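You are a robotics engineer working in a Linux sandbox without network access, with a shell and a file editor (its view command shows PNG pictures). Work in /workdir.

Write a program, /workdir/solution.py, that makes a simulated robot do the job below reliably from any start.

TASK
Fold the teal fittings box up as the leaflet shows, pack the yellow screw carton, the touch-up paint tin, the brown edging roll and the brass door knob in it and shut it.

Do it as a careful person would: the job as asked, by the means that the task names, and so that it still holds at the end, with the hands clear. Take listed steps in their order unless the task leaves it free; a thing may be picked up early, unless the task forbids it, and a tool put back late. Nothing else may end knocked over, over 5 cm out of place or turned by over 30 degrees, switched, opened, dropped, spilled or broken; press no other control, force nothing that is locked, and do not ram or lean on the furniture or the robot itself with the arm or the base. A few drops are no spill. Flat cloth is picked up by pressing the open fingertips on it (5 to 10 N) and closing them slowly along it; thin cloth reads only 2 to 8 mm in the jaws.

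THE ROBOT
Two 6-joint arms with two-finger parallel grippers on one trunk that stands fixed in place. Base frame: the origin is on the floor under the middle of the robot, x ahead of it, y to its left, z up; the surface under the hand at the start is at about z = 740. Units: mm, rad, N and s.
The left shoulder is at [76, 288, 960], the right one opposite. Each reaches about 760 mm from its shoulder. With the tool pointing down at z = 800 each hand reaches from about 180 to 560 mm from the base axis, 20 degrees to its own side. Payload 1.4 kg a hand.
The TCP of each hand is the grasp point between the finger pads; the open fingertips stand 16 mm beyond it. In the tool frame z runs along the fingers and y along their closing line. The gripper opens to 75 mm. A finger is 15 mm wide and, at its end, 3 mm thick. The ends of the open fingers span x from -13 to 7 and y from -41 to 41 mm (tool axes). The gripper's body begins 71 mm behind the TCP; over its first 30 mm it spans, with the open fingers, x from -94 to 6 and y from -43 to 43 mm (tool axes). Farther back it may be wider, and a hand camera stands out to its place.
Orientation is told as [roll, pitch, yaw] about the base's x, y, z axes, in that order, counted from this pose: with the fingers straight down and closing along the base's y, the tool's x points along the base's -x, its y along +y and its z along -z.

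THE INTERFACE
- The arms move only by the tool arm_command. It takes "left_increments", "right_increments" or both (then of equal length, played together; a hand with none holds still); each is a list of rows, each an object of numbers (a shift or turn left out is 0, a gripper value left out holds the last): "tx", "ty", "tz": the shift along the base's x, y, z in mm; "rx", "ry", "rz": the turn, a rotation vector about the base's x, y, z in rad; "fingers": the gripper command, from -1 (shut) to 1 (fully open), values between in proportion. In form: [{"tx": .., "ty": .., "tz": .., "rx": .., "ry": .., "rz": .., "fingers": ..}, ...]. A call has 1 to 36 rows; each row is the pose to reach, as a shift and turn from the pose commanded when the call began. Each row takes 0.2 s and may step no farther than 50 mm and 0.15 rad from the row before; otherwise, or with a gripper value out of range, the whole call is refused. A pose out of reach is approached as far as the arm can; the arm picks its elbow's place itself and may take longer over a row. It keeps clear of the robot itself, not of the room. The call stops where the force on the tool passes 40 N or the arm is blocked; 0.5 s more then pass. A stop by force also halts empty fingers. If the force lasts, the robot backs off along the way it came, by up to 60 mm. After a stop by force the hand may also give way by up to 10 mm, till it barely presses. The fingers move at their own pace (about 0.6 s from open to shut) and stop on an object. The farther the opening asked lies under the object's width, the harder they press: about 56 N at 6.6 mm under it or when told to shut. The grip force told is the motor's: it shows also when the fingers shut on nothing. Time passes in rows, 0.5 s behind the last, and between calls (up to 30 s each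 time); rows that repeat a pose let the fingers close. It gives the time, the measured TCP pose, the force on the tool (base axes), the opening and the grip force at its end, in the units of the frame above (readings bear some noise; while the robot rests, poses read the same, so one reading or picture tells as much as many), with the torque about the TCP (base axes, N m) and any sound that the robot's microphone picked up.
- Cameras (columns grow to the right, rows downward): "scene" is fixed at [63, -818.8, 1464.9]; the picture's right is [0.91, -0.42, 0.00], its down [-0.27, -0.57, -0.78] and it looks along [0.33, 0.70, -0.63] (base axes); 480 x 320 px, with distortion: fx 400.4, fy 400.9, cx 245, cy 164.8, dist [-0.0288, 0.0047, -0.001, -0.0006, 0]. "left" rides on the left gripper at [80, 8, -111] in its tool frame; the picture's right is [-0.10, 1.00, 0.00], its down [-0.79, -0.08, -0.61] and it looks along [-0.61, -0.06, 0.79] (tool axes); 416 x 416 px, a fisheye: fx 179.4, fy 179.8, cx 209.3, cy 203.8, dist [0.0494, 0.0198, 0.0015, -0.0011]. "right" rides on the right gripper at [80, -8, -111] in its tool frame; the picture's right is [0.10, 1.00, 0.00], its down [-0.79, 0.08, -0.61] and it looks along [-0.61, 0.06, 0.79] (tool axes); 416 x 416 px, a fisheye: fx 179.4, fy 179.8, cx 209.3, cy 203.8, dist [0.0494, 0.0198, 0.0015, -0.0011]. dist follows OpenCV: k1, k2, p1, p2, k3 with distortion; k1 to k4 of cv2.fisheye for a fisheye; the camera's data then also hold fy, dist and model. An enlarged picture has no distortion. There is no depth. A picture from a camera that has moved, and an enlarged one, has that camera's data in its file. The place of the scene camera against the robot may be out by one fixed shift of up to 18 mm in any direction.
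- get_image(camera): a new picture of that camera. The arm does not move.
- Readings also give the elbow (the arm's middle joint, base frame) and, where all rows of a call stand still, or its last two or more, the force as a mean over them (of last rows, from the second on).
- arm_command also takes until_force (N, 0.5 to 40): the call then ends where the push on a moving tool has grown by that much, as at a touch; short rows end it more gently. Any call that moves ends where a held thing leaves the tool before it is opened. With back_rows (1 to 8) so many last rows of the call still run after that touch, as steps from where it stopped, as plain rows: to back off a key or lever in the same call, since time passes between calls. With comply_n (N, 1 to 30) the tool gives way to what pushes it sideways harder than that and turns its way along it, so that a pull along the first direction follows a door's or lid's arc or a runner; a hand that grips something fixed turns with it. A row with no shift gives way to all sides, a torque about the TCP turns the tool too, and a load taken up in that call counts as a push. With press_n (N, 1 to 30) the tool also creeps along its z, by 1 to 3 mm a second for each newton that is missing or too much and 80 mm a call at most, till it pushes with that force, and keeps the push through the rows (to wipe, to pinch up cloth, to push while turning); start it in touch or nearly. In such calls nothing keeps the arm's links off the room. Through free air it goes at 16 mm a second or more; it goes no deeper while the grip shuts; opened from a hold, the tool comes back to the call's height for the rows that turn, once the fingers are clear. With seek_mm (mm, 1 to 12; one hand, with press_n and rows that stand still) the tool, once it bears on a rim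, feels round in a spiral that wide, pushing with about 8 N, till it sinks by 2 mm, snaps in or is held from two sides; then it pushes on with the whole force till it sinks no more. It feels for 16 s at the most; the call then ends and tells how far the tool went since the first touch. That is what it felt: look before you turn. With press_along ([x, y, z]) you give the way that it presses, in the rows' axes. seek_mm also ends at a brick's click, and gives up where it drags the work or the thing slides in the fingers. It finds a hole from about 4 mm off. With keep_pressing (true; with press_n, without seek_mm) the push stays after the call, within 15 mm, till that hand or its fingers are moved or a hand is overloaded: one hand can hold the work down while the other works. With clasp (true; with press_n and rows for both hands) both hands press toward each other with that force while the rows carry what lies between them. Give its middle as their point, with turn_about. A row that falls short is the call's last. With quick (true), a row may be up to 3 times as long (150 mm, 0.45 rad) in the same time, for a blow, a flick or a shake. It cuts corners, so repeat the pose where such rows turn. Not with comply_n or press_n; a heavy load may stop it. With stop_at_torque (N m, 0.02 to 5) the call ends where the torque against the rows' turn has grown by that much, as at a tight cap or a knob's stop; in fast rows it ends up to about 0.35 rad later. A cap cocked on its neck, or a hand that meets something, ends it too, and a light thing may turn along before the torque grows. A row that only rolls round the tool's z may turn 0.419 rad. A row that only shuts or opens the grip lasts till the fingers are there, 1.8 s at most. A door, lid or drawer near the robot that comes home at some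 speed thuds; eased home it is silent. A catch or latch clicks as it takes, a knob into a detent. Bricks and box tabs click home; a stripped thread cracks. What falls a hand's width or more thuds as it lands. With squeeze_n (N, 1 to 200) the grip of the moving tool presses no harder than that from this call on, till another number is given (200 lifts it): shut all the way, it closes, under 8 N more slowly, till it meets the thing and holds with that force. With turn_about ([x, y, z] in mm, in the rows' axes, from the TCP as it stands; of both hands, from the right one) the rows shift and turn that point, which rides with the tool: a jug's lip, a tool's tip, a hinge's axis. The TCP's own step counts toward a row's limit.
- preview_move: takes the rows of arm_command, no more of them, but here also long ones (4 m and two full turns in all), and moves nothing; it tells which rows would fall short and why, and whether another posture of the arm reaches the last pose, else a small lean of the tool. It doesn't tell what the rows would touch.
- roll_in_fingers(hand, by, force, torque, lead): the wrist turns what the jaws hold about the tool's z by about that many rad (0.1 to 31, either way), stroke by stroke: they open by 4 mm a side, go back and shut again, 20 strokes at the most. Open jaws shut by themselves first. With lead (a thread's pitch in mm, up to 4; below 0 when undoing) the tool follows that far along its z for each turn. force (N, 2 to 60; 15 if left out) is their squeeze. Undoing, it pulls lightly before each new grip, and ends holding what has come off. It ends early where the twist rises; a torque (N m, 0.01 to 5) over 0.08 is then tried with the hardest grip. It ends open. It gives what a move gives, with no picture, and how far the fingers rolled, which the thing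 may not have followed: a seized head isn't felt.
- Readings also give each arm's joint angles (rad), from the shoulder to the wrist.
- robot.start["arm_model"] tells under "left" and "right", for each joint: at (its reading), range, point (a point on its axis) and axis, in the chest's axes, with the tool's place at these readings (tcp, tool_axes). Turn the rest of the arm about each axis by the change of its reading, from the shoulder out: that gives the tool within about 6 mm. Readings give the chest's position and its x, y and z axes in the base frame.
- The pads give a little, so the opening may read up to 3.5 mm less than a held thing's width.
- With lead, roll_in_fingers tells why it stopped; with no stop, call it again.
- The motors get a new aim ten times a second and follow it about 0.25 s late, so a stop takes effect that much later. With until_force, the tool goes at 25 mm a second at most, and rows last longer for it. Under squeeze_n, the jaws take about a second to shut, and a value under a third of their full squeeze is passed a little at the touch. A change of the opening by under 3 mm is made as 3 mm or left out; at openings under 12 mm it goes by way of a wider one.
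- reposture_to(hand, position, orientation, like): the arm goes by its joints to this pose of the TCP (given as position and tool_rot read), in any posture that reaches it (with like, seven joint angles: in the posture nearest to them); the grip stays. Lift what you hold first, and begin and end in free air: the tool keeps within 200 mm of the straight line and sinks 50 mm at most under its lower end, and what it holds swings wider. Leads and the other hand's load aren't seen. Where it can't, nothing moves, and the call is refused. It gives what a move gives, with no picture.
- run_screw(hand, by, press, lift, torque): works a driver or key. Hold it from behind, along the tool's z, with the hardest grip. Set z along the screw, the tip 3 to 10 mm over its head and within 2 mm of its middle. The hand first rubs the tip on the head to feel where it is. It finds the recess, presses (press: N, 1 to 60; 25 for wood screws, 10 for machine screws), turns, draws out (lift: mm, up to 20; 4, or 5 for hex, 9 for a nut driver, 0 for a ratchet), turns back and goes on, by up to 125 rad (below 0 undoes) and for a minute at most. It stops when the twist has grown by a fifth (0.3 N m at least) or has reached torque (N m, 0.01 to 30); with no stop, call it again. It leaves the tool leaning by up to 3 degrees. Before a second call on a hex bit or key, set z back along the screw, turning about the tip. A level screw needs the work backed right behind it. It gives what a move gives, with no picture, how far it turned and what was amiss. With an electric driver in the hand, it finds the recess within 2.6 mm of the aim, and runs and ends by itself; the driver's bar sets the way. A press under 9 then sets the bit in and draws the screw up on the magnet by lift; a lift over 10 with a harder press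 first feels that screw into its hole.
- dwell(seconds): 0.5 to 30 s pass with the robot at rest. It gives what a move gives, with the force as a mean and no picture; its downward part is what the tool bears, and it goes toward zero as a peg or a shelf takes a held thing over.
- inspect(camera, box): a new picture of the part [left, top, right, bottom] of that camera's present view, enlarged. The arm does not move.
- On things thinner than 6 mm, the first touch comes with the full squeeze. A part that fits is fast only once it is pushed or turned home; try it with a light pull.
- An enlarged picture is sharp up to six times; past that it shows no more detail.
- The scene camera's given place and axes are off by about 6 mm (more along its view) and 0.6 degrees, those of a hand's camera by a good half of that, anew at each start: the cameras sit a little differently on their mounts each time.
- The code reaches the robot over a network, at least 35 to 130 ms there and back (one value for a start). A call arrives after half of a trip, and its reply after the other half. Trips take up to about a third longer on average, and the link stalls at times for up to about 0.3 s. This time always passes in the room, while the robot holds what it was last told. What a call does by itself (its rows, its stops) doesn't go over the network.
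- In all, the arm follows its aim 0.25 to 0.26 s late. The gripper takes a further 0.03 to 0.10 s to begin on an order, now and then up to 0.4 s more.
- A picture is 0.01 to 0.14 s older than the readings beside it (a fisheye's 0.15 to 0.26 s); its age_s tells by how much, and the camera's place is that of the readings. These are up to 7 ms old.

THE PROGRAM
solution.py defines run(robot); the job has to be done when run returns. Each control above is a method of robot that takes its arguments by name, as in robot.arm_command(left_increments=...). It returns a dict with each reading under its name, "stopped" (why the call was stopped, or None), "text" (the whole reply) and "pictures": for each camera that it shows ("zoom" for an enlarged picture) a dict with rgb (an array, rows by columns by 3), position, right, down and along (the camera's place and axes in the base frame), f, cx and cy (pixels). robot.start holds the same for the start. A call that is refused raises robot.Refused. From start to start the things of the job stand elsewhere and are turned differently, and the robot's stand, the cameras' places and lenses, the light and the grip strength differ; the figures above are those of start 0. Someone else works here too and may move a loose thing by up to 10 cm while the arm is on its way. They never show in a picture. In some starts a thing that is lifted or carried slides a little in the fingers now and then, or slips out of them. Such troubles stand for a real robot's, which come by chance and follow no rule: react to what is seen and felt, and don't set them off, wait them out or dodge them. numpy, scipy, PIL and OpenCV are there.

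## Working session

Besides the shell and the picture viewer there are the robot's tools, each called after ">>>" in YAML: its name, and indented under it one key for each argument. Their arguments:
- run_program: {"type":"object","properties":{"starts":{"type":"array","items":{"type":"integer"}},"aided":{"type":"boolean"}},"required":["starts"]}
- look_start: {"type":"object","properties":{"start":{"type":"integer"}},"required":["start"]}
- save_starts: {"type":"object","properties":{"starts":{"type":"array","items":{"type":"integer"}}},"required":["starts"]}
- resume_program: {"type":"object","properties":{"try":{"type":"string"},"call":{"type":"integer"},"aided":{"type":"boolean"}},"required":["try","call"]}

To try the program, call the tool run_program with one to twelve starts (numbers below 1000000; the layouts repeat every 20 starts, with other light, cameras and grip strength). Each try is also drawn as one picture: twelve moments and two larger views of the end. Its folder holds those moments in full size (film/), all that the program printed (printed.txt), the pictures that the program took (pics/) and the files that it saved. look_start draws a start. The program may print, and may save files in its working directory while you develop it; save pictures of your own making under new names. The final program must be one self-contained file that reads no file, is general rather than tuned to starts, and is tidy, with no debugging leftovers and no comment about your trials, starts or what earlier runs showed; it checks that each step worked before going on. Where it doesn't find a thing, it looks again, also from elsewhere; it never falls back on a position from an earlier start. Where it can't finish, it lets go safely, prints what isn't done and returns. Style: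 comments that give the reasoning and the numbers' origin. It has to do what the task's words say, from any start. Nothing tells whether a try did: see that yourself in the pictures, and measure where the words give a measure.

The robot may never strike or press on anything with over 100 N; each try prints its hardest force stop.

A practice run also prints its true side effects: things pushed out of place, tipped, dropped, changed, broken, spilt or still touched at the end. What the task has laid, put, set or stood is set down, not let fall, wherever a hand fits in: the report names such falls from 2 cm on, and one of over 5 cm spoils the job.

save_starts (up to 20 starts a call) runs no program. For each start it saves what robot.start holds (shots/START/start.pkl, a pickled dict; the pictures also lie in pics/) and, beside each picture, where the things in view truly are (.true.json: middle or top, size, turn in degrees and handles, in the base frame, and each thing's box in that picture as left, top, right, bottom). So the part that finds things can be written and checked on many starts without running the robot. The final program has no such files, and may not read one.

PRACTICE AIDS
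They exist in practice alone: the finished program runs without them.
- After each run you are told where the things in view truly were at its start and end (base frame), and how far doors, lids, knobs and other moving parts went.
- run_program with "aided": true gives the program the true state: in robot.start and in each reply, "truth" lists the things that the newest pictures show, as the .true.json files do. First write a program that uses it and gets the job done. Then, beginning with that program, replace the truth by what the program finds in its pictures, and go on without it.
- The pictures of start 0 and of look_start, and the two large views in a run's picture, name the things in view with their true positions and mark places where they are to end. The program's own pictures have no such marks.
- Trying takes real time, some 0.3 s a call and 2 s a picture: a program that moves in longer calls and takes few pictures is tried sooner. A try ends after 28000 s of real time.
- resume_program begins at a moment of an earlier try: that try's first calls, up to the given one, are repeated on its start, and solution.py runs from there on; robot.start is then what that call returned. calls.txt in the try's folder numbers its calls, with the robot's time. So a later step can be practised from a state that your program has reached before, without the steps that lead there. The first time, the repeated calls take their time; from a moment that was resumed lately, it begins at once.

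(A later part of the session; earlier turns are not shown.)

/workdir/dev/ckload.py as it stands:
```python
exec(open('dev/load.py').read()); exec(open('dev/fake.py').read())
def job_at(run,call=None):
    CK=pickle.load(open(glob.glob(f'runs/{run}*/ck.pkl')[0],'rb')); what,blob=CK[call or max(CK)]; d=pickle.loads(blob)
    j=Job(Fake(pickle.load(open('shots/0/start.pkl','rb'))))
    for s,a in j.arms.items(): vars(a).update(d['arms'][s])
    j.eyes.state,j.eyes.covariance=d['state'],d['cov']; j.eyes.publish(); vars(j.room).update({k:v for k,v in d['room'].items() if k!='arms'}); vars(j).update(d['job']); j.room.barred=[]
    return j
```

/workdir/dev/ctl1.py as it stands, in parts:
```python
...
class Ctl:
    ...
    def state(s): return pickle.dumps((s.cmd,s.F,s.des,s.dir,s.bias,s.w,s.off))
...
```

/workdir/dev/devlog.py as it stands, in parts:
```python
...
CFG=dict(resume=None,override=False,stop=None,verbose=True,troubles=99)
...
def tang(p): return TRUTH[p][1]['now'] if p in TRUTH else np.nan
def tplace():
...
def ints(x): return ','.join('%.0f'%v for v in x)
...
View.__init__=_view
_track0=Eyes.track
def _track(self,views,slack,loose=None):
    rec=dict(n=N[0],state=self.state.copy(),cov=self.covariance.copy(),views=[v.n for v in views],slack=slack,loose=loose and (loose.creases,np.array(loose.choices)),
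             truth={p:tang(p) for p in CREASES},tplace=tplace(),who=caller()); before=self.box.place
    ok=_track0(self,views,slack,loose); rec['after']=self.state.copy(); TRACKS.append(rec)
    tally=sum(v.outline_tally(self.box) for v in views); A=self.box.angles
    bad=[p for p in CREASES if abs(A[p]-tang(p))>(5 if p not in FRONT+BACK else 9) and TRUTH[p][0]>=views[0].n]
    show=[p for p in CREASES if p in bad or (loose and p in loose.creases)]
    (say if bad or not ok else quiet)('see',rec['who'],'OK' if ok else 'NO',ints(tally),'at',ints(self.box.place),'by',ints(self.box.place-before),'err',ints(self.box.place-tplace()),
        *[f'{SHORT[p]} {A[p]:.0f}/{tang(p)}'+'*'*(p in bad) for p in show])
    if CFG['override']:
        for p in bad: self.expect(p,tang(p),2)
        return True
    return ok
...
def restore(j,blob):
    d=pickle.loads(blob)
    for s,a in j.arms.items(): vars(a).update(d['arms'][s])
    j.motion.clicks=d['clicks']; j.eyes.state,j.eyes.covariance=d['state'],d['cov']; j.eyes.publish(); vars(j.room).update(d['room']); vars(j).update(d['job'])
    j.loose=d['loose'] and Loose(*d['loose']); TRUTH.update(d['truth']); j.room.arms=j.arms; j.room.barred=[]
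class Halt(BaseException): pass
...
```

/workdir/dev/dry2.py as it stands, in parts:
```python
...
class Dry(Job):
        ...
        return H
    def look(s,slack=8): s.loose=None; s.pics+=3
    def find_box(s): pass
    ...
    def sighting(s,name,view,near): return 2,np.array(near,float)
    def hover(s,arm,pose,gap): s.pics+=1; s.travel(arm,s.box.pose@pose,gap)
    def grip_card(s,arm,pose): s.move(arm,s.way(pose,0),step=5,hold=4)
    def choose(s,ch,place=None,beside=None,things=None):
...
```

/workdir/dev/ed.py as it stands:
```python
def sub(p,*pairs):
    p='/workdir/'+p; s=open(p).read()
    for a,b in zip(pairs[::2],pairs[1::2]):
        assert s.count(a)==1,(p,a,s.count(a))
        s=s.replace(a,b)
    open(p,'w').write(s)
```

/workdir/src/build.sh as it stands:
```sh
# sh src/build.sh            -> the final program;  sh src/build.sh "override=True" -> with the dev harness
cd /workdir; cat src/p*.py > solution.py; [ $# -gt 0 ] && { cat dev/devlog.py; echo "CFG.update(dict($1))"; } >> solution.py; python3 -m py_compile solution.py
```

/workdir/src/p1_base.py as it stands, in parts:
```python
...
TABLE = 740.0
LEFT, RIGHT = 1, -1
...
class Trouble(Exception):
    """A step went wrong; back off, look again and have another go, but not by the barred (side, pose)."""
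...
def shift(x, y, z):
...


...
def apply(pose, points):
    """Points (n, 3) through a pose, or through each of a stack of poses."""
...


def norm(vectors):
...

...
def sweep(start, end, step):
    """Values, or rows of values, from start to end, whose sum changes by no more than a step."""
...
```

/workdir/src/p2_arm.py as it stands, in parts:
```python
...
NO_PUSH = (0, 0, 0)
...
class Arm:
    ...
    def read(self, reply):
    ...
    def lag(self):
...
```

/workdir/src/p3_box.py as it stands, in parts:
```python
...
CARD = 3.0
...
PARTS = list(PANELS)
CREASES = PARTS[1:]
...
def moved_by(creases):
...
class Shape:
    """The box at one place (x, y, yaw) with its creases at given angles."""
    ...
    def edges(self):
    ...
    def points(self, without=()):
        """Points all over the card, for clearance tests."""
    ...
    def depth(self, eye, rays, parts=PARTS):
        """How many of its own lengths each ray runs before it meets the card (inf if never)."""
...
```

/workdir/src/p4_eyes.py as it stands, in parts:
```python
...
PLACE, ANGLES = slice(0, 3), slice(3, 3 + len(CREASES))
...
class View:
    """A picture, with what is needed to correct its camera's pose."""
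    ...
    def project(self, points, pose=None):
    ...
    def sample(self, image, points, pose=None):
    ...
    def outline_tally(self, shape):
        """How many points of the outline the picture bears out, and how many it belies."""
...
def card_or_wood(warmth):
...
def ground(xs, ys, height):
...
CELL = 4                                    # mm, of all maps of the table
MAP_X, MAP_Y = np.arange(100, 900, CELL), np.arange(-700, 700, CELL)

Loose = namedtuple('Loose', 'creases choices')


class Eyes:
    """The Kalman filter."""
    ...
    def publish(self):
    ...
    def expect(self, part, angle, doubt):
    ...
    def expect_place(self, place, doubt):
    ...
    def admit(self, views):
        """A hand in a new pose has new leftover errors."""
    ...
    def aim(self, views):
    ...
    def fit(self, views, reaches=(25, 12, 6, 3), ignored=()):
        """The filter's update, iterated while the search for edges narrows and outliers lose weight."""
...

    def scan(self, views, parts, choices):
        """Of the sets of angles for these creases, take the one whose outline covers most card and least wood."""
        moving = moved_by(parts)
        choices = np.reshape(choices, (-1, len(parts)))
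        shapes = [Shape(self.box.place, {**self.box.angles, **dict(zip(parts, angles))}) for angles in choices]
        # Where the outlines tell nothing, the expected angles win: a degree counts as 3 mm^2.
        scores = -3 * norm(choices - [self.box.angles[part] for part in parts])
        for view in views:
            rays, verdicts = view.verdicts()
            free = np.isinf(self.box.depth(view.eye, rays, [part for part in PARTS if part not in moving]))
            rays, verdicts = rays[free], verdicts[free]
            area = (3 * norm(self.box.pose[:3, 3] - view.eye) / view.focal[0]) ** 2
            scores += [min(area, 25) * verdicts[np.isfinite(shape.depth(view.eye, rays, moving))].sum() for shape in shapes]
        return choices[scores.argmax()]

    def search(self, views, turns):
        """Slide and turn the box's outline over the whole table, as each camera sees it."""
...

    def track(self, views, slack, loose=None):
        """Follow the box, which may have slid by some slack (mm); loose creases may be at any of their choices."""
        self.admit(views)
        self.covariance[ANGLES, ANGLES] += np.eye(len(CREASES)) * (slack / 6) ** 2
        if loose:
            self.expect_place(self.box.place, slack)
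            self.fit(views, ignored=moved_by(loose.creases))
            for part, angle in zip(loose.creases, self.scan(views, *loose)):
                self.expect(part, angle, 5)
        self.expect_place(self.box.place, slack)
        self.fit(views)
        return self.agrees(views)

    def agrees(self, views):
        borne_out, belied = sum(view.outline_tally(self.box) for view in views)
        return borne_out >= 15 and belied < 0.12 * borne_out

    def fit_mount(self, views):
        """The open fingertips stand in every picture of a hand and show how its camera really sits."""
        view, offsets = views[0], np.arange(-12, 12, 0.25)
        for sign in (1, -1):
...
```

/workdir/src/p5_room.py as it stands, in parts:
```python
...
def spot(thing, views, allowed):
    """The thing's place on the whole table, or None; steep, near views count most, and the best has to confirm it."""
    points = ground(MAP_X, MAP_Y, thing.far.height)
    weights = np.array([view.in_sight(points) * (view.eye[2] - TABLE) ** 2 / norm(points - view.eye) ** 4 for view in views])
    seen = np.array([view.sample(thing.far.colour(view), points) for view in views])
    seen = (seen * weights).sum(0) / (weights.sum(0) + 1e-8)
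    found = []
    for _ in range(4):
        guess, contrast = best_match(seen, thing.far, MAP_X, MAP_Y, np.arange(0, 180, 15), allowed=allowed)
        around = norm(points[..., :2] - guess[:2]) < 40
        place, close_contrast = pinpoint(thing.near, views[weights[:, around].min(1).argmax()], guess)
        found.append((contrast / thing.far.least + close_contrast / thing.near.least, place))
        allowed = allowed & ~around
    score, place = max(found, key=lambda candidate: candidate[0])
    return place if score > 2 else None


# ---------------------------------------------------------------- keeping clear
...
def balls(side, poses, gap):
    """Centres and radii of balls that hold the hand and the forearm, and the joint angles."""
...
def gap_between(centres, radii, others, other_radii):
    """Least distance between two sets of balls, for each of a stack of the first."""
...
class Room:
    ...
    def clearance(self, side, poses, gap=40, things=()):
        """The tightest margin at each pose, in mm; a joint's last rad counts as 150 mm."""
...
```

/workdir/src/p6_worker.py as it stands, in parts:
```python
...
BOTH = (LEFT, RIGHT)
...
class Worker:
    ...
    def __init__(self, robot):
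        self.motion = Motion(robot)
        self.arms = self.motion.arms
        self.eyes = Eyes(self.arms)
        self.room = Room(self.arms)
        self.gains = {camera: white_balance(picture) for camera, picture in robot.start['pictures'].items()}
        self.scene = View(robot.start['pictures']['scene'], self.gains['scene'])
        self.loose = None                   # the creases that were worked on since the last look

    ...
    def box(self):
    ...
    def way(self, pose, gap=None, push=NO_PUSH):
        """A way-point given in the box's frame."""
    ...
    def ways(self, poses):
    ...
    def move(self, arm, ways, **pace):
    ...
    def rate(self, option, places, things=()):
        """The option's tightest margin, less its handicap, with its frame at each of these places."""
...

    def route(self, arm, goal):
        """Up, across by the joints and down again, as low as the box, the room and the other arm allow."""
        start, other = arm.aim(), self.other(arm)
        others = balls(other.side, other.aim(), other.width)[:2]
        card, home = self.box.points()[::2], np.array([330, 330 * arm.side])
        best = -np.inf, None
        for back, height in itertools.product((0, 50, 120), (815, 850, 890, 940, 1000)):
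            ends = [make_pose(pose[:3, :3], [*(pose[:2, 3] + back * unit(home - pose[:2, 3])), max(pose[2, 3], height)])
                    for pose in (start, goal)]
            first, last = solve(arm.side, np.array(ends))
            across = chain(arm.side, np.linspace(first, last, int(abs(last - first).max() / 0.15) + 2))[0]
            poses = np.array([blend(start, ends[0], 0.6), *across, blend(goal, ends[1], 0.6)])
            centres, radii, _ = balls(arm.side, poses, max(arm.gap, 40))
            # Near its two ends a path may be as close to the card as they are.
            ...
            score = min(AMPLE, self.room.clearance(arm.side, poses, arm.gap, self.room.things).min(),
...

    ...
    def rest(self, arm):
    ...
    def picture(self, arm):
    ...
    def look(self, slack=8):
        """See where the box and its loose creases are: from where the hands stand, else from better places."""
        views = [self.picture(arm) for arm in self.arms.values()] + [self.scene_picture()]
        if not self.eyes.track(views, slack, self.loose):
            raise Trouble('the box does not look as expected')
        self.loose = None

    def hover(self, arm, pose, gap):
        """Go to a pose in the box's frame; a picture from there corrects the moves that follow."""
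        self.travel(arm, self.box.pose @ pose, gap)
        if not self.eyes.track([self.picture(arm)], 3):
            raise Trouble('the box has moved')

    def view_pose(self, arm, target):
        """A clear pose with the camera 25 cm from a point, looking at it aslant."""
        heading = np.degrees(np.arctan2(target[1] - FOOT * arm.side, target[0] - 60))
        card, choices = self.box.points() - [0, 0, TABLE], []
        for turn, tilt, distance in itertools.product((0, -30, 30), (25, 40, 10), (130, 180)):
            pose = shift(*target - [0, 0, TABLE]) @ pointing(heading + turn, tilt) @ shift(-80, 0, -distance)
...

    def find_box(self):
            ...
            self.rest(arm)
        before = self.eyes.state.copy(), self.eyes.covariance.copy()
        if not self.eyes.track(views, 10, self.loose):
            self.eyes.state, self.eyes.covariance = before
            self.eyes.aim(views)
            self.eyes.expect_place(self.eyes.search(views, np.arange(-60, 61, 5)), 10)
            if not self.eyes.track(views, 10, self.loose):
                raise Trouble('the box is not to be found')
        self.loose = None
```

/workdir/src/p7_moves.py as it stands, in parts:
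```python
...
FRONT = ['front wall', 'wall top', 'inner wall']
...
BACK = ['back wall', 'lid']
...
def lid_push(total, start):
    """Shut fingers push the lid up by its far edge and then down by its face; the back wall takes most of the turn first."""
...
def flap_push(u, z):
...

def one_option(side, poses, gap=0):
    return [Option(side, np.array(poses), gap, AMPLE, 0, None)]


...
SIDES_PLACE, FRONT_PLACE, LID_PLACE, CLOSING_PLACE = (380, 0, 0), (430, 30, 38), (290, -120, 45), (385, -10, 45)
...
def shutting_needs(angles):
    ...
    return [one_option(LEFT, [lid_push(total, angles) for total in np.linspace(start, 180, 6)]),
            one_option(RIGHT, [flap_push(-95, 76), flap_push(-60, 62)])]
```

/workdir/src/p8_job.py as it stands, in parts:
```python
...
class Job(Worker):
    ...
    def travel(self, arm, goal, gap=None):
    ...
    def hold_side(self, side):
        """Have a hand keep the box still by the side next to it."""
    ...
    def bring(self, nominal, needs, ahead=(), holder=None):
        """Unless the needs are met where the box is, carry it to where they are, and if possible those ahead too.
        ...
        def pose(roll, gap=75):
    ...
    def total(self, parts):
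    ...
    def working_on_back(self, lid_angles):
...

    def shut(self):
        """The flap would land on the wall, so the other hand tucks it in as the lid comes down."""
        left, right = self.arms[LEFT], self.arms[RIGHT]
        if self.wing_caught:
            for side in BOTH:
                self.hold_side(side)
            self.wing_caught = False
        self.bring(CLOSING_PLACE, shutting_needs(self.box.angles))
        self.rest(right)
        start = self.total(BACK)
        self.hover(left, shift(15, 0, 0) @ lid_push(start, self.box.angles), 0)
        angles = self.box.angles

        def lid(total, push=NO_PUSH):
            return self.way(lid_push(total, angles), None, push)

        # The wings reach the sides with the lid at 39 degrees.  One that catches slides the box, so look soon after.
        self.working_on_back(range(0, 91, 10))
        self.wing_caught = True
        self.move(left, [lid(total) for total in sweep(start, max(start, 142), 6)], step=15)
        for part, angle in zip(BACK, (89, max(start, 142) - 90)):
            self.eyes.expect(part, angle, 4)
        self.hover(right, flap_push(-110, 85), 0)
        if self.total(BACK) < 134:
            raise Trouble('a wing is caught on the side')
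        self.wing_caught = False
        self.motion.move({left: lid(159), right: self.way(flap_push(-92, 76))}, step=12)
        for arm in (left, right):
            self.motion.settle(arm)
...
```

>>> resume_program:
  try: "050_start0"
  call: 802
  aided: true

```text
start 0: the program ran to its end; ended at 1736 s after 106 calls; force stops 0; side effects: none; picture: runs/051_start0/film.png
truly, at the start (base frame, mm): teal fittings box middle [331.0, -7.0, 741.0], turned -71.0 degrees; yellow screw carton middle [284.0, 270.0, 752.0], turned -108.0 degrees; teal fittings box inside top [332.0, -6.0, 743.0], turned -71.0 degrees; touch-up paint tin middle [196.0, 156.0, 755.0], turned -155.0 degrees; brown edging roll middle [515.0, -183.0, 751.0], turned -89.0 degrees; brass door knob middle [278.0, -347.0, 753.0], turned 77.0 degrees; teal fittings box left side middle [292.0, 108.0, 741.0], turned to 0.0 degrees (shut 90.0, open 0.0); teal fittings box left back ear middle [387.0, 140.0, 741.0], turned to 0.0 degrees (shut 90.0, open 0.0); teal fittings box back wall middle [426.0, 26.0, 741.0], turned to -0.0 degrees (shut 90.0, open 0.0); teal fittings box left front ear middle [195.0, 75.0, 741.0], turned to -0.0 degrees (shut 90.0, open 0.0); teal fittings box right front ear middle [272.0, -153.0, 741.0], turned to -0.0 degrees (shut 90.0, open 0.0); teal fittings box front wall middle [235.0, -39.0, 741.0], turned to -0.0 degrees (shut 90.0, open 0.0); teal fittings box right side middle [369.0, -121.0, 741.0], turned to 0.0 degrees (shut 90.0, open 0.0); teal fittings box wall top middle [209.0, -47.0, 741.0], turned to -0.0 degrees (shut 90.0, open 0.0); teal fittings box left lid wing middle [484.0, 162.0, 741.0], turned to 0.0 degrees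 (shut 90.0, open 0.0); teal fittings box lid middle [517.0, 56.0, 741.0], turned to 0.0 degrees (shut 90.0, open 0.0)
truly, at the end (base frame, mm): teal fittings box middle [332.0, -73.0, 741.0], turned -32.0 degrees; yellow screw carton middle [323.0, -14.0, 755.0], turned 149.0 degrees; teal fittings box inside top [333.0, -71.0, 743.0], turned -32.0 degrees; touch-up paint tin middle [300.0, -65.0, 758.0], turned -167.0 degrees; brown edging roll middle [395.0, -59.0, 754.0], turned -42.0 degrees; brass door knob middle [366.0, -108.0, 756.0], turned 78.0 degrees; teal fittings box wall top middle [294.0, -135.0, 790.0], turned to 84.0 degrees (shut 90.0, open 0.0); teal fittings box front wall middle [292.0, -138.0, 766.0], turned to 89.4 degrees (shut 90.0, open 0.0); teal fittings box inner wall middle [296.0, -132.0, 767.0], turned to 95.1 degrees (shut 90.0, open 0.0); teal fittings box left lid wing middle [331.0, 104.0, 841.0], turned to 84.6 degrees (shut 90.0, open 0.0); teal fittings box right side middle [415.0, -124.0, 766.0], turned to 88.8 degrees (shut 90.0, open 0.0); teal fittings box lid flap middle [436.0, 95.0, 892.0], turned to 86.6 degrees (shut 90.0, open 0.0); teal fittings box lid middle [417.0, 64.0, 827.0], turned to 2.0 degrees (shut 90.0, open 0.0); fittings box leaflet middle [682.0, -353.0, 873.0], turned -91.0 degrees; teal fittings box left back ear middle [312.0, 28.0, 766.0], turned to 86.8 degrees (shut 90.0, open 0.0); teal fittings box right back ear middle [431.0, -46.0, 766.0], turned to 87.0 degrees (shut 90.0, open 0.0)
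truly, parts that move: teal fittings box left side turns from 90 (shut) to 0 (open) degrees: 0 at the start, 0 to 89 on the way, 88.9 at the end; teal fittings box left back ear turns from 90 (shut) to 0 (open) degrees: 0 at the start, 0 to 90 on the way, 86.8 at the end; teal fittings box back wall turns from 90 (shut) to 0 (open) degrees: -0 at the start, -0.3 to 90.5 on the way, 44.1 at the end; teal fittings box left front ear turns from 90 (shut) to 0 (open) degrees: -0 at the start, -0 to 89.7 on the way, 89.7 at the end; teal fittings box right front ear turns from 90 (shut) to 0 (open) degrees: -0 at the start, -0 to 89.9 on the way, 89.9 at the end; teal fittings box front wall turns from 90 (shut) to 0 (open) degrees: -0 at the start, -0 to 89.4 on the way, 89.4 at the end; teal fittings box right side turns from 90 (shut) to 0 (open) degrees: 0 at the start, 0 to 91.2 on the way, 88.8 at the end; teal fittings box wall top turns from 90 (shut) to 0 (open) degrees: -0 at the start, -0 to 84.7 on the way, 84 at the end
808 see hover<shut<stepped NO 66,97 at 383,-11,52 by -0,-1,7 err 37,38,-2 lid 48/13.2*
808 TROUBLE shutting the lid the box has moved
shutting the lid: the box has moved
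821 see find_box<recover NO 141,648 at 443,17,48 by 60,27,-4 err 141,154,3 bw 88/44.0* lid 40/1.5* lfe 82/89.6* rs 86/91.1*
821 see find_box<recover NO 315,420 at 341,-85,52 by -35,-1,-1 err 39,52,7 bw 76/44.0* lid 12/1.5* lfe 84/89.6*
shutting the lid: the box is not to be found
830 see find_box<recover OK 896,2 at 313,-136,46 by -27,-51,-6 err 11,1,1 wt 66/84.3* bw 40/44.0 lid 7/1.6 lfe 83/89.6*
832 see hover<take_hold<hold_side OK 96,4 at 318,-142,47 by 5,-6,1 err 16,-5,2 wt 67/84.3*
838 see hover<take_hold<hold_side OK 148,0 at 321,-142,47 by 3,0,0 err 12,0,1 wt 66/84.1*
843 see hover<take_hold<bring OK 140,5 at 322,-142,47 by 1,-0,-0 err 11,1,1 wt 66/84.1*
849 see look<bring<shut OK 448,24 at 386,-14,45 by 1,-4,0 err 9,2,1 wt 65/84.1*
853 see hover<shut<stepped OK 225,5 at 384,-12,45 by -2,2,0 err 7,4,1 wt 65/84.1*
856 see hover<shut<stepped NO 126,100 at 389,-16,55 by 5,-4,9 err 39,37,-0 wt 65/84.1* lid 50/13.7*
856 TROUBLE shutting the lid the box has moved
shutting the lid: the box has moved
869 see find_box<recover NO 165,558 at 422,-8,53 by 33,7,-1 err 114,132,6 wt 66/84.1* bw 88/44.0* lid 29/1.3* lfe 83/89.7*
869 see find_box<recover NO 331,404 at 342,-80,58 by -22,0,8 err 34,60,11 wt 61/84.1* bw 50/44.0 lid 45/1.3* lfe 83/89.7*
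shutting the lid: the box is not to be found
878 see find_box<recover OK 924,16 at 320,-140,48 by -22,-60,-10 err 12,0,1 wt 56/84.1* bw 34/44.0* lid 13/1.9* lfe 83/89.7* rw 82/87.1*
880 see hover<take_hold<hold_side OK 105,3 at 323,-145,49 by 3,-6,1 err 15,-5,2 wt 58/84.1* bw 35/44.0* lid 14/1.9*
886 see hover<take_hold<hold_side OK 145,1 at 325,-144,49 by 2,1,0 err 11,0,1 wt 58/84.1* lid 13/1.4*
891 see hover<take_hold<bring OK 145,5 at 325,-144,49 by 1,-0,0 err 11,0,1 wt 58/84.1* lid 13/1.4*
897 see look<bring<shut OK 452,28 at 386,-14,45 by 1,-4,0 err 8,2,1 wt 56/84.0*
901 see hover<shut<stepped OK 238,3 at 385,-12,45 by -2,1,0 err 7,3,1 wt 56/84.0*
904 see hover<shut<stepped NO 123,103 at 387,-16,55 by 2,-4,9 err 39,38,-0 wt 57/84.0* lid 48/13.6*
904 TROUBLE shutting the lid the box has moved
shutting the lid: the box has moved
Not done: shutting the lid
calls 908 real 391 sim 1736.4 {'arm_c': '68,319', 'get_i': '32,45', 'inspe': '6,10'} truth fw89.4 wt84.0 iw95.1 bw44.1 lid2.0 flap86.6 ls88.9 lfe89.7 lbe86.8 lw84.6 rs88.8 rfe89.9 rbe87.0 rw87.0
```

```bash
cd /workdir; cut -c1-190 runs/051_start0/full.txt | grep -v "travel<" | head -60
```

```text
802 -- shutting the lid None
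805 see hover<shut<stepped OK 150,12 at 383,-9,45 by -1,3,0 err 9,5,1
806 shut<stepped l 6,40,109 lag 6,-2,3 F 2,-1,6 w0.0 bw90.5 lid13.0
808 see hover<shut<stepped NO 66,97 at 383,-11,52 by -0,-1,7 err 37,38,-2 lid 48/13.2*
808 TROUBLE shutting the lid the box has moved
809 release_all<recover l 22,45,145 lag 1,-0,-1 F -1,-5,-2 w19.9 bw88.7 lid6.9
810 release_all<recover r -132,-34,115 lag 0,2,0 F 5,-1,-1 w19.9 bw88.6 lid6.9
821 see find_box<recover NO 141,648 at 443,17,48 by 60,27,-4 err 141,154,3 bw 88/44.0* lid 40/1.5* lfe 82/89.6* rs 86/91.1*
821 see find_box<recover NO 315,420 at 341,-85,52 by -35,-1,-1 err 39,52,7 bw 76/44.0* lid 12/1.5* lfe 84/89.6*
830 see find_box<recover OK 896,2 at 313,-136,46 by -27,-51,-6 err 11,1,1 wt 66/84.3* bw 40/44.0 lid 7/1.6 lfe 83/89.6*
830 -- shutting the lid 1558.7
832 see hover<take_hold<hold_side OK 96,4 at 318,-142,47 by 5,-6,1 err 16,-5,2 wt 67/84.3*
833 take_hold<hold_side<shut l 0,98,27 lag -1,-0,-2 F 2,4,2 w40.5 
834 grip_card<take_hold<hold_side l 0,98,27 lag -1,-1,-1 F 1,2,2 w2.1 
838 see hover<take_hold<hold_side OK 148,0 at 321,-142,47 by 3,0,0 err 12,0,1 wt 66/84.1*
839 take_hold<hold_side<shut r -0,-98,27 lag -2,1,-2 F -4,2,1 w40.0 
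840 grip_card<take_hold<hold_side r 0,-98,27 lag -1,0,-2 F -3,2,-0 w2.1 
843 see hover<take_hold<bring OK 140,5 at 322,-142,47 by 1,-0,-0 err 11,1,1 wt 66/84.1*
844 take_hold<bring<shut r 0,-98,27 lag -2,0,-2 F -0,-1,3 w39.9 
845 grip_card<take_hold<bring r 0,-98,27 lag -3,0,-3 F -1,-1,3 w2.1 
846 bring<shut<stepped r 136,-54,27 lag -3,-2,-1 F -8,3,0 w2.1 
849 see look<bring<shut OK 448,24 at 386,-14,45 by 1,-4,0 err 9,2,1 wt 65/84.1*
853 see hover<shut<stepped OK 225,5 at 384,-12,45 by -2,2,0 err 7,4,1 wt 65/84.1*
854 shut<stepped l 6,40,109 lag 6,-2,3 F 3,-3,4 w0.0 bw90.5 lid13.5
856 see hover<shut<stepped NO 126,100 at 389,-16,55 by 5,-4,9 err 39,37,-0 wt 65/84.1* lid 50/13.7*
856 TROUBLE shutting the lid the box has moved
857 release_all<recover l 23,50,145 lag 1,-1,1 F -0,-2,-1 w19.9 bw87.9 lid7.2
858 release_all<recover r -137,-23,114 lag -0,1,3 F 4,-1,-2 w19.9 bw87.8 lid7.2
869 see find_box<recover NO 165,558 at 422,-8,53 by 33,7,-1 err 114,132,6 wt 66/84.1* bw 88/44.0* lid 29/1.3* lfe 83/89.7*
869 see find_box<recover NO 331,404 at 342,-80,58 by -22,0,8 err 34,60,11 wt 61/84.1* bw 50/44.0 lid 45/1.3* lfe 83/89.7*
878 see find_box<recover OK 924,16 at 320,-140,48 by -22,-60,-10 err 12,0,1 wt 56/84.1* bw 34/44.0* lid 13/1.9* lfe 83/89.7* rw 82/87.1*
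878 -- shutting the lid 1666.5
880 see hover<take_hold<hold_side OK 105,3 at 323,-145,49 by 3,-6,1 err 15,-5,2 wt 58/84.1* bw 35/44.0* lid 14/1.9*
881 take_hold<hold_side<shut l 0,98,27 lag -0,-1,1 F 1,2,2 w39.9 
882 grip_card<take_hold<hold_side l 0,98,27 lag -0,-0,1 F 1,2,3 w2.1 
886 see hover<take_hold<hold_side OK 145,1 at 325,-144,49 by 2,1,0 err 11,0,1 wt 58/84.1* lid 13/1.4*
887 take_hold<hold_side<shut r -0,-98,27 lag -2,3,-3 F 2,-3,-0 w39.8 
888 grip_card<take_hold<hold_side r -0,-98,27 lag -2,2,-3 F -2,1,1 w2.1 
891 see hover<take_hold<bring OK 145,5 at 325,-144,49 by 1,-0,0 err 11,0,1 wt 58/84.1* lid 13/1.4*
892 take_hold<bring<shut r 0,-98,27 lag -4,3,-2 F -2,1,2 w40.0 
893 grip_card<take_hold<bring r 0,-98,27 lag -4,2,-2 F -1,1,2 w2.1 
894 bring<shut<stepped r 133,-55,27 lag -5,-2,-2 F -5,2,1 w2.1 
897 see look<bring<shut OK 452,28 at 386,-14,45 by 1,-4,0 err 8,2,1 wt 56/84.0*
901 see hover<shut<stepped OK 238,3 at 385,-12,45 by -2,1,0 err 7,3,1 wt 56/84.0*
902 shut<stepped l 6,40,109 lag 4,-1,2 F 2,1,2 w0.0 bw90.5 lid13.5
904 see hover<shut<stepped NO 123,103 at 387,-16,55 by 2,-4,9 err 39,38,-0 wt 57/84.0* lid 48/13.6*
904 TROUBLE shutting the lid the box has moved
905 release_all l 23,50,144 lag 0,1,-1 F -0,-0,-2 w19.9 bw89.3 lid7.5
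906 release_all r -133,-25,118 lag -1,3,1 F 3,-1,-1 w19.9 bw89.3 lid7.5
```

View /workdir/runs/051_start0/film.png

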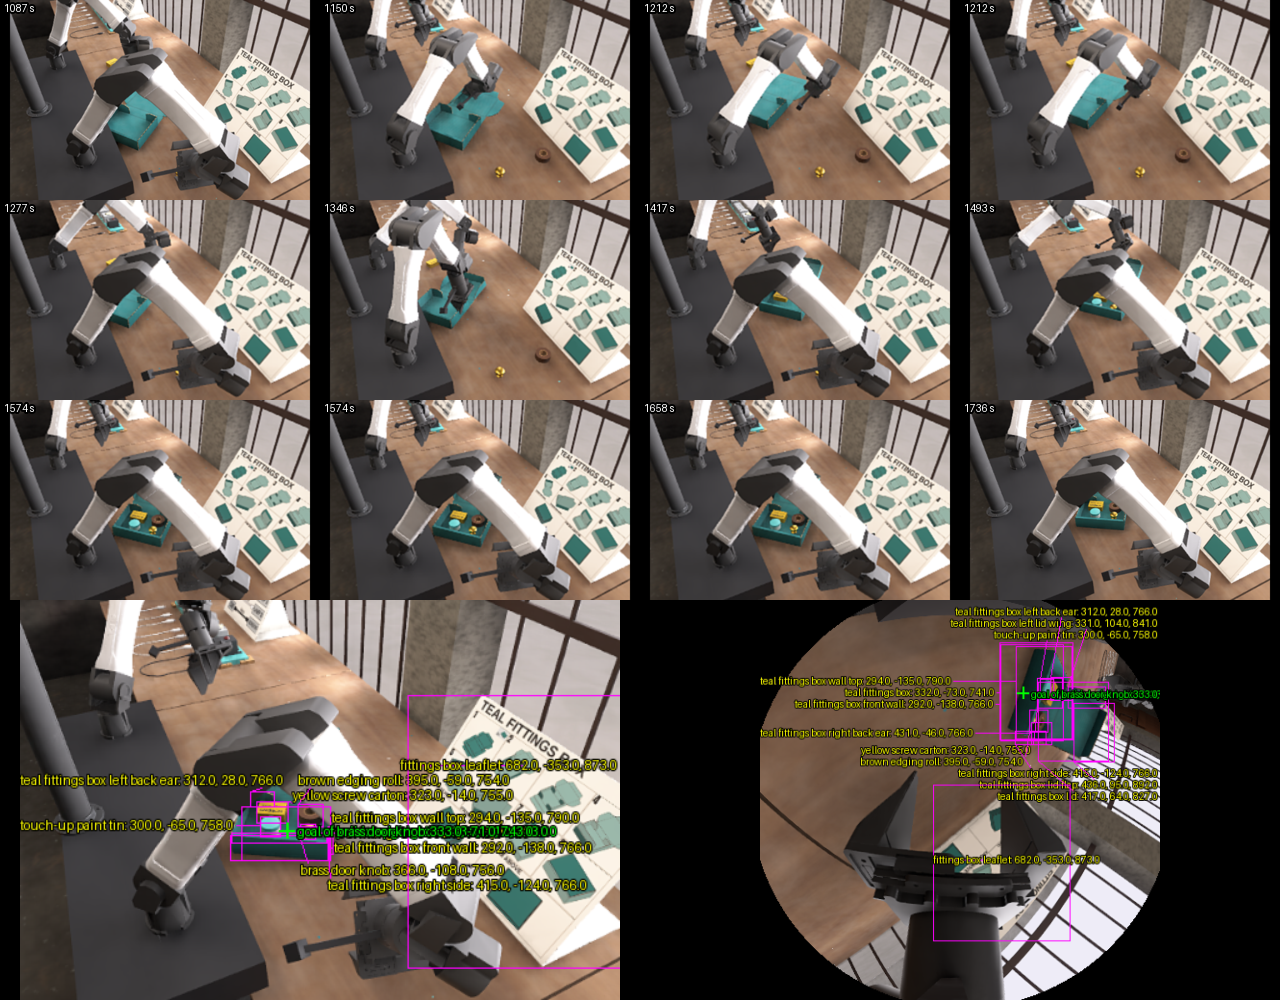

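```bash
cd /workdir && cat > /tmp/e.py <<'E'
exec(open('dev/ed.py').read())
s=open('src/p8_job.py').read()
a=s.index("    def shut(self):"); b=s.index("        self.motion.move({left: lid(159)")
s=s[:a]+'''    def shut(self):
        """One hand pushes the lid.  The other first keeps the box from sliding, then tucks the flap in past the wall."""
        left, right = self.arms[LEFT], self.arms[RIGHT]
        if self.wing_caught:
            for side in BOTH:
                self.hold_side(side)
            self.wing_caught = False
        self.bring(CLOSING_PLACE, shutting_needs(self.box.angles))
        self.rest(left)
        self.hover(right, shift(-15, 0, 30) @ BACKSTOP, 0)
        self.move(right, self.ways([shift(-10, 0, 0) @ BACKSTOP, BACKSTOP]), step=10)
        start, angles = self.total(BACK), self.box.angles
        self.hover(left, shift(15, 0, 0) @ lid_push(start, angles), 0)

        def lid(total, push=NO_PUSH):
            return self.way(lid_push(total, angles), None, push)

        self.working_on_back(range(0, 91, 10))
        self.move(left, [lid(total) for total in sweep(start, 150, 6)], step=15)
        if norm(left.lag()) > 16:
            self.move(left, [lid(total) for total in sweep(150, 60, 6)], step=15)
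            self.wing_caught = True
            raise Trouble('a wing is caught on the side')
        for part, angle in zip(BACK, (89, 58)):
            self.eyes.expect(part, angle, 4)
        self.move(right, self.ways([shift(-15, 0, 0) @ BACKSTOP, flap_push(-110, 85)]), step=15, hold=1)
        self.glance(right)
'''+s[b:]
open('src/p8_job.py','w').write(s)
sub('src/p7_moves.py','''def one_option(''','''# Bending the lid takes more force than the table's friction holds.
BACKSTOP = shift(0, 40, 0) @ flap_push(-81, 35)


def one_option(''',
"[flap_push(-95, 76), flap_push(-60, 62)]","[BACKSTOP, flap_push(-95, 76), flap_push(-60, 62)]")
sub('src/p6_worker.py','''    def hover(self, arm, pose, gap):
        """Go to a pose in the box's frame; a picture from there corrects the moves that follow."""
        self.travel(arm, self.box.pose @ pose, gap)
        if not self.eyes.track([self.picture(arm)], 3):
            raise Trouble('the box has moved')
''','''    def glance(self, arm):
        """A picture from where the hand is corrects the moves that follow."""
        if not self.eyes.track([self.picture(arm)], 3):
            raise Trouble('the box has moved')

    def hover(self, arm, pose, gap):
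        self.travel(arm, self.box.pose @ pose, gap)
        self.glance(arm)
''',
'''        before = self.eyes.state.copy(), self.eyes.covariance.copy()
        if not self.eyes.track(views, 10, self.loose):
            self.eyes.state, self.eyes.covariance = before
            self.eyes.aim(views)
            self.eyes.expect_place(self.eyes.search(views, np.arange(-60, 61, 5)), 10)
            if not self.eyes.track(views, 10, self.loose):
                raise Trouble('the box is not to be found')
        self.loose = None
''','''        for _ in range(4):
            if self.eyes.track(views, 10, self.loose):
                self.loose = None
                return
            self.eyes.expect_place(self.eyes.search(views, np.arange(-60, 61, 5)), 10)
            self.eyes.aim(views)
            if self.loose:
                self.eyes.scan(views, *self.loose)
        raise Trouble('the box is not to be found')
''',
'''"""See where the box and its loose creases are: from where the hands stand, else from better places."""''',
'''"""See where the box and its loose creases are, from where the hands stand."""''')
sub('src/p4_eyes.py','''        return choices[scores.argmax()]
''','''        for part, angle in zip(parts, choices[scores.argmax()]):
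            self.expect(part, angle, 5)
''',
'''        self.admit(views)
        self.covariance[ANGLES, ANGLES] +=''','''        self.admit(views)
        before = self.state.copy(), self.covariance.copy()
        self.covariance[ANGLES, ANGLES] +=''',
'''            for part, angle in zip(loose.creases, self.scan(views, *loose)):
                self.expect(part, angle, 5)
        self.expect_place(self.box.place, slack)
        self.fit(views)
        return self.agrees(views)

    def agrees(self, views):
        borne_out, belied = sum(view.outline_tally(self.box) for view in views)
        return borne_out >= 15 and belied < 0.12 * borne_out
''','''            self.scan(views, *loose)
        self.expect_place(self.box.place, slack)
        self.fit(views)
        if self.agrees(views):
            return True
        self.state, self.covariance = before
        self.aim(views)
        return False

    def agrees(self, views):
        borne_out, belied = sum(view.outline_tally(self.box) for view in views)
        return borne_out >= 15 and belied < 0.12 * borne_out
''')
# harness: record tally inside agrees
sub('dev/devlog.py',"_track0=Eyes.track\n","_agr=Eyes.agrees\ndef _agrees(self,views):\n    LAST['tally']=sum(v.outline_tally(self.box) for v in views); LAST['box']=self.box; return _agr(self,views) or CFG['override']\nEyes.agrees=_agrees\n_track0=Eyes.track\n",
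"    tally=sum(v.outline_tally(self.box) for v in views); A=self.box.angles\n","    tally=LAST['tally']; B=LAST['box']; A=B.angles\n",
"'at',ints(self.box.place),'by',ints(self.box.place-before),'err',ints(self.box.place-tplace())","'at',ints(B.place),'by',ints(B.place-before),'err',ints(B.place-tplace())",
"bad=[p for p in CREASES if abs(A[p]-tang(p))>(5 if p not in FRONT+BACK else 9) and TRUTH[p][0]>=views[0].n]","bad=[p for p in CREASES if abs(A[p]-tang(p))>(6 if p not in FRONT+BACK else 12) and TRUTH[p][0]>=views[0].n]")
E
python3 /tmp/e.py && sh src/build.sh && cat > /tmp/a.py <<'E'
exec(open('dev/ckload.py').read())
T,P=pickle.load(open(glob.glob('runs/051*/tracks.pkl')[0],'rb'))
j=job_at('050',802)
print([j.rate(n[0],[j.box.place],[]) for n in shutting_needs(j.box.angles)], j.room.clearance(-1,j.box.pose@np.array([BACKSTOP,shift(-15,0,30)@BACKSTOP]),0))
for t in np.linspace(28,150,6):
    print(round(t),gap_between(*balls(1,j.box.pose@lid_push(t,j.box.angles),0)[:2],*balls(-1,j.box.pose@BACKSTOP,0)[:2]).round())
# replay of the search that failed
def views(ns):
    out=[]
    for n in ns:
        pic,g,arm,tr=P[n]
        if arm: a=j.arms[arm[0]]; a.joints,a.sense=arm[1:]; out.append(View(pic,g,a))
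        else: out.append(View(pic,g))
    return out
for k,r in enumerate(T):
    if r['n'] in (821,869) and T[k-1]['n']!=r['n']:
        j.eyes.state,j.eyes.covariance=T[k-1]['state'].copy(),T[k-1]['cov'].copy(); V=views(r['views']); j.working_on_back(range(0,91,10)); j.eyes.aim(V); t0=time.time()
        for i in range(4):
            ok=j.eyes.track(V,10,j.loose); print(r['n'],ok,j.box.place,[round(j.box.angles[p]) for p in BACK+FRONT],r['tplace'],round(time.time()-t0))
            if ok: break
            j.eyes.expect_place(j.eyes.search(V,np.arange(-60,61,5)),10); j.eyes.aim(V); j.eyes.scan(V,*j.loose)
E
python3 /tmp/a.py
```

```text
[array([20.]), array([6.6])] [6.6 3.8]
28 321.0
52 280.0
77 215.0
101 148.0
126 104.0
150 66.0
821 False [382.9  -9.1  45.4] [89, 52, 87, 84, 93] [ 302. -137.   45.] 1
821 False [392.  -56.   45.4] [90, 10, 87, 84, 93] [ 302. -137.   45.] 3
821 False [356.  -80.   45.4] [54, 40, 87, 84, 93] [ 302. -137.   45.] 4
821 False [352.  -88.   45.4] [45, 50, 87, 84, 93] [ 302. -137.   45.] 6
869 False [384.2 -12.1  45.5] [89, 52, 87, 65, 91] [ 308. -140.   47.] 1
869 False [372.  -80.   45.5] [90, 0, 87, 65, 91] [ 308. -140.   47.] 3
869 False [352.  -92.   45.5] [81, 0, 87, 65, 91] [ 308. -140.   47.] 5
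869 False [348.  -96.   45.5] [72, 10, 87, 65, 91] [ 308. -140.   47.] 7
```

```bash
cd /workdir && cat > /tmp/e.py <<'E'
exec(open('dev/ed.py').read())
s=open('src/p4_eyes.py').read()
a=s.index("    def scan(self"); b=s.index("    def track(self")
s=s[:a]+'''    def guesses(self, loose):
        """The parts that stay, those that hang on the loose creases, and the box for each choice of their angles."""
        moving = moved_by(loose.creases)
        return [part for part in PARTS if part not in moving], moving, [
            Shape(self.box.place, {**self.box.angles, **dict(zip(loose.creases, np.atleast_1d(angles)))})
            for angles in loose.choices]

    def scan(self, views, loose):
        """Of the choices for the loose creases, take the one whose outline covers most card and least wood."""
        fixed, moving, shapes = self.guesses(loose)
        # Where the outlines tell nothing, the expected angles win: a degree counts as 3 mm^2.
        scores = -3 * norm([[shape.angles[part] - self.box.angles[part] for part in loose.creases] for shape in shapes])
        for view in views:
            rays, verdicts = view.verdicts()
            free = np.isinf(self.box.depth(view.eye, rays, fixed))
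            rays, verdicts = rays[free], verdicts[free]
            area = (3 * norm(self.box.pose[:3, 3] - view.eye) / view.focal[0]) ** 2
            scores += [min(area, 25) * verdicts[np.isfinite(shape.depth(view.eye, rays, moving))].sum() for shape in shapes]
        for part in loose.creases:
            self.expect(part, shapes[scores.argmax()].angles[part], 5)

    def search(self, views, turns, loose=None):
        """Slide and turn the outline over the whole table, as each camera sees it; loose parts may hide its border."""
        x, y, yaw = self.box.place
        fixed, moving, shapes = self.guesses(loose or Loose([], [0]))
        around = np.arange(-90, 91) * CELL
        patch = ground(x + around, y + around, CARD).reshape(-1, 3)
        scores = np.zeros((len(turns), len(MAP_Y), len(MAP_X)))
        for view in views:
            seen = card_or_wood(view.sample(view.warmth, ground(MAP_X, MAP_Y, CARD)))
            inside = np.isfinite(self.box.depth(view.eye, patch - view.eye, fixed)).reshape(181, 181)
            hidden = np.isfinite([shape.depth(view.eye, patch - view.eye, moving) for shape in shapes[::1 + len(shapes) // 12]])
            border = cv2.dilate(inside.astype(np.uint8), np.ones((13, 13))) & ~hidden.any(0).reshape(181, 181)
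            pattern = np.where(inside, 1, -border.astype(np.float32))
            for score, turn in zip(scores, turns):
                turned = cv2.warpAffine(pattern, cv2.getRotationMatrix2D((90, 90), -float(turn), 1), (181, 181))
                score += cv2.filter2D(seen, -1, turned, borderType=cv2.BORDER_CONSTANT)
        turn, row, column = np.unravel_index(scores.argmax(), scores.shape)
        return MAP_X[column], MAP_Y[row], yaw + turns[turn]

'''+s[b:]
s=s.replace("self.scan(views, *loose)","self.scan(views, loose)")
open('src/p4_eyes.py','w').write(s)
sub('src/p6_worker.py','''            self.eyes.expect_place(self.eyes.search(views, np.arange(-60, 61, 5)), 10)
            self.eyes.aim(views)
            if self.loose:
                self.eyes.scan(views, *self.loose)
''','''            self.eyes.expect_place(self.eyes.search(views, np.arange(-60, 61, 5), self.loose), 10)
''')
E
python3 /tmp/e.py && sh src/build.sh && sed -i 's/j.eyes.expect_place(j.eyes.search(V,np.arange(-60,61,5)),10);.*/j.eyes.expect_place(j.eyes.search(V,np.arange(-60,61,5),j.loose),10)/' /tmp/a.py && python3 /tmp/a.py | tail -8
```

```text
821 False [382.9  -9.1  45.4] [89, 52, 87, 84, 93] [ 302. -137.   45.] 1
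821 False [ 320.  -136.    55.4] [89, 52, 87, 84, 93] [ 302. -137.   45.] 3
821 False [ 328.  -116.    75.4] [89, 52, 87, 84, 93] [ 302. -137.   45.] 4
821 False [ 340.  -128.   105.4] [89, 52, 87, 84, 93] [ 302. -137.   45.] 6
869 False [384.2 -12.1  45.5] [89, 52, 87, 65, 91] [ 308. -140.   47.] 1
869 False [ 328.  -144.    60.5] [89, 52, 87, 65, 91] [ 308. -140.   47.] 3
869 False [ 332.  -120.    80.5] [89, 52, 87, 65, 91] [ 308. -140.   47.] 4
869 False [ 344.  -132.   110.5] [89, 52, 87, 65, 91] [ 308. -140.   47.] 6
```

```bash
cd /workdir && cat >> /tmp/a.py <<'E'
r=[r for r in T if r['n']==821][0]; k=T.index(r) if False else [i for i,x in enumerate(T) if x['n']==821][0]
j.eyes.state,j.eyes.covariance=T[k-1]['state'].copy(),T[k-1]['cov'].copy(); V=views(r['views']); j.eyes.aim(V)
tb=Shape(r['tplace']+[9,2,1],r['truth']); ims=[]
for v in V:
    im=cv2.resize(np.clip(v.rgb,0,255).astype(np.uint8),(416,416)); sc=416/np.array(v.rgb.shape[1::-1])
    for p in v.project(tb.edges())*sc: cv2.circle(im,tuple(int(x) for x in p),1,(255,0,0),-1)
    ims.append(im)
cv2.imwrite('/tmp/m.png',np.hstack(ims)[...,::-1])
E
python3 /tmp/a.py >/dev/null
```

```text
(no output)
```

View /tmp/m.png

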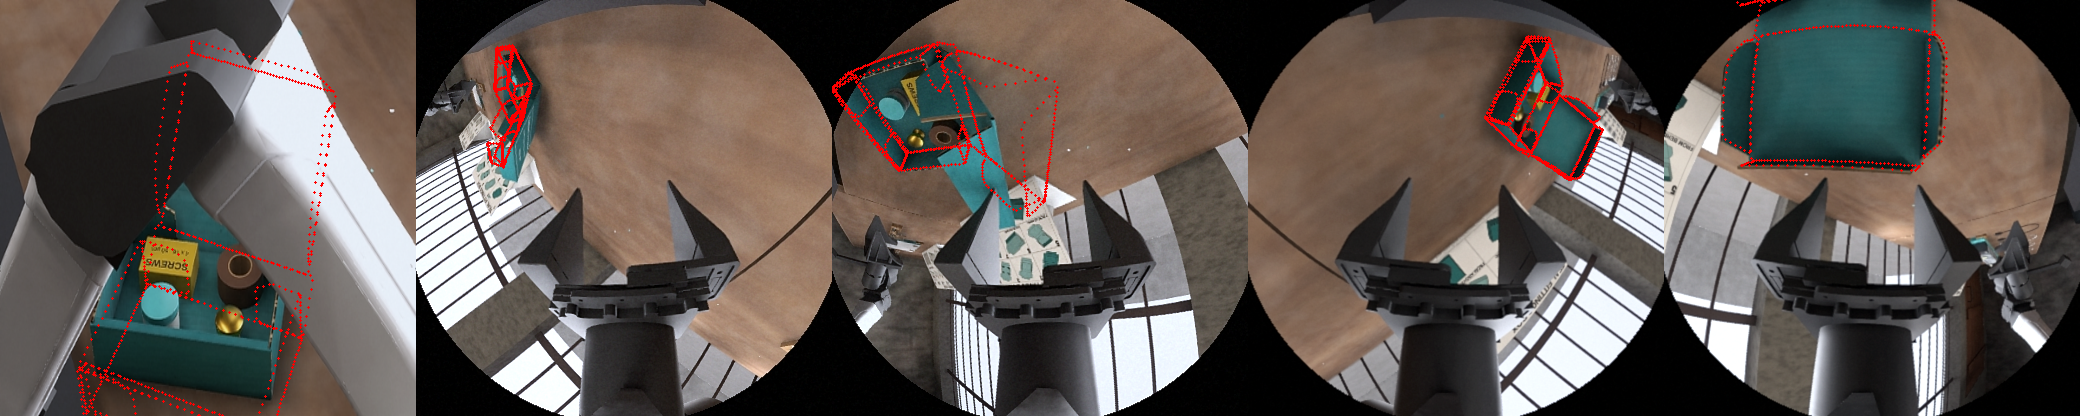

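```bash
cd /workdir && cat > /tmp/e.py <<'E'
exec(open('dev/ed.py').read())
sub('src/p6_worker.py','''    def route(self, arm, goal):''','''    def card(self):
        """Points on the card, wherever its loose creases may be."""
        fixed, _, shapes = self.eyes.guesses(self.loose, 12)
        return np.vstack([self.box.points()[::2]] + [shape.points(fixed)[::5] for shape in shapes])

    def route(self, arm, goal):''',
"card, home = self.box.points()[::2],","card, home = self.card(),",
"card, choices = self.box.points() - [0, 0, TABLE], []","card, choices = self.card() - [0, 0, TABLE], []",
"(25, 40, 10), (130, 180))","(25, 40, 10), (130, 180, 230))",
"        self.loose = None                   # the creases","        self.loose = NONE_LOOSE             # the creases",
'''            raise Trouble('the box does not look as expected')
        self.loose = None''','''            raise Trouble('the box does not look as expected')
        self.loose = NONE_LOOSE''',
"                self.loose = None\n                return","                self.loose = NONE_LOOSE\n                return")
sub('src/p8_job.py',"            self.loose = None\n","            self.loose = NONE_LOOSE\n")
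sub('src/p4_eyes.py',"Loose = namedtuple('Loose', 'creases choices')\n","# Creases that may be anywhere, and sets of angles to try for them.\nLoose = namedtuple('Loose', 'creases choices')\nNONE_LOOSE = Loose([], [()])\n",
'''    def guesses(self, loose):
        """The parts that stay, those that hang on the loose creases, and the box for each choice of their angles."""
''','''    def guesses(self, loose, most=1000):
        """The parts that stay, those that hang on the loose creases, and the box for some choices of their angles."""
''',"            for angles in loose.choices]","            for angles in loose.choices[::1 + len(loose.choices) // most]]",
"def search(self, views, turns, loose=None):","def search(self, views, turns, loose=NONE_LOOSE):",
"self.guesses(loose or Loose([], [0]))","self.guesses(loose, 12)",
" for shape in shapes[::1 + len(shapes) // 12]])"," for shape in shapes])",
"def track(self, views, slack, loose=None):","def track(self, views, slack, loose=NONE_LOOSE):","        if loose:\n","        if loose.creases:\n")
s=open('dev/devlog.py').read()
s=s.replace("def _track(self,views,slack,loose=None):","def _track(self,views,slack,loose=NONE_LOOSE):").replace("j.loose=d['loose'] and Loose(*d['loose'])","j.loose=Loose(*d['loose']) if d['loose'] else NONE_LOOSE")
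open('dev/devlog.py','w').write(s)
sub('dev/dry2.py',"s.loose=None; s.pics+=3","s.loose=NONE_LOOSE; s.pics+=3","    def hover(s,arm,pose,gap): s.pics+=1; s.travel(arm,s.box.pose@pose,gap)\n","    def glance(s,arm): s.pics+=1\n")
E
python3 /tmp/e.py && sh src/build.sh && cat > /tmp/a.py <<'E'
exec(open('dev/ckload.py').read())
T,P=pickle.load(open(glob.glob('runs/051*/tracks.pkl')[0],'rb'))
j=job_at('050',802)
def views(ns):
    out=[]
    for n in ns:
        pic,g,arm,tr=P[n]
        if arm: a=j.arms[arm[0]]; a.joints,a.sense=arm[1:]; out.append(View(pic,g,a))
        else: out.append(View(pic,g))
    return out
for k,r in enumerate(T):
    if r['n'] in (830,878):
        j.eyes.state,j.eyes.covariance=T[1]['state'].copy(),T[1]['cov'].copy(); V=views(r['views']); j.working_on_back(range(0,91,10)); j.eyes.aim(V); t0=time.time()
        for i in range(4):
            ok=j.eyes.track(V,10,j.loose); print(r['n'],ok,j.box.place,[round(j.box.angles[p]) for p in BACK+FRONT],r['tplace'],round(time.time()-t0))
            if ok: break
            j.eyes.expect_place(j.eyes.search(V,np.arange(-60,61,5),j.loose),10)
j.eyes.state,j.eyes.covariance=T[1]['state'].copy(),T[1]['cov'].copy(); j.eyes.publish()
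for a in j.arms.values():
    t0=time.time(); p=j.view_pose(a,apply(j.box.pose,[50,0,20])); r=j.route(a,p); print(p[:3,3],max(x[2,3] for x in r),len(j.card()),time.time()-t0)
E
python3 /tmp/a.py
```

```text
830 False [382.9  -9.1  45.4] [89, 52, 87, 84, 93] [ 302. -137.   45.] 1
830 True [ 312.5 -137.    45.8] [40, 7, 85, 73, 91] [ 302. -137.   45.] 2
878 False [382.9  -9.1  45.4] [89, 52, 87, 84, 93] [ 308. -140.   47.] 1
878 True [ 319.4 -140.3   48. ] [40, 6, 87, 72, 91] [ 308. -140.   47.] 2
[349.2  79.1 987.6] 987.6132306922881 1706 0.4112682342529297
[415.3  24.1 956.9] 1001.0189444576934 1706 0.28236913681030273
```

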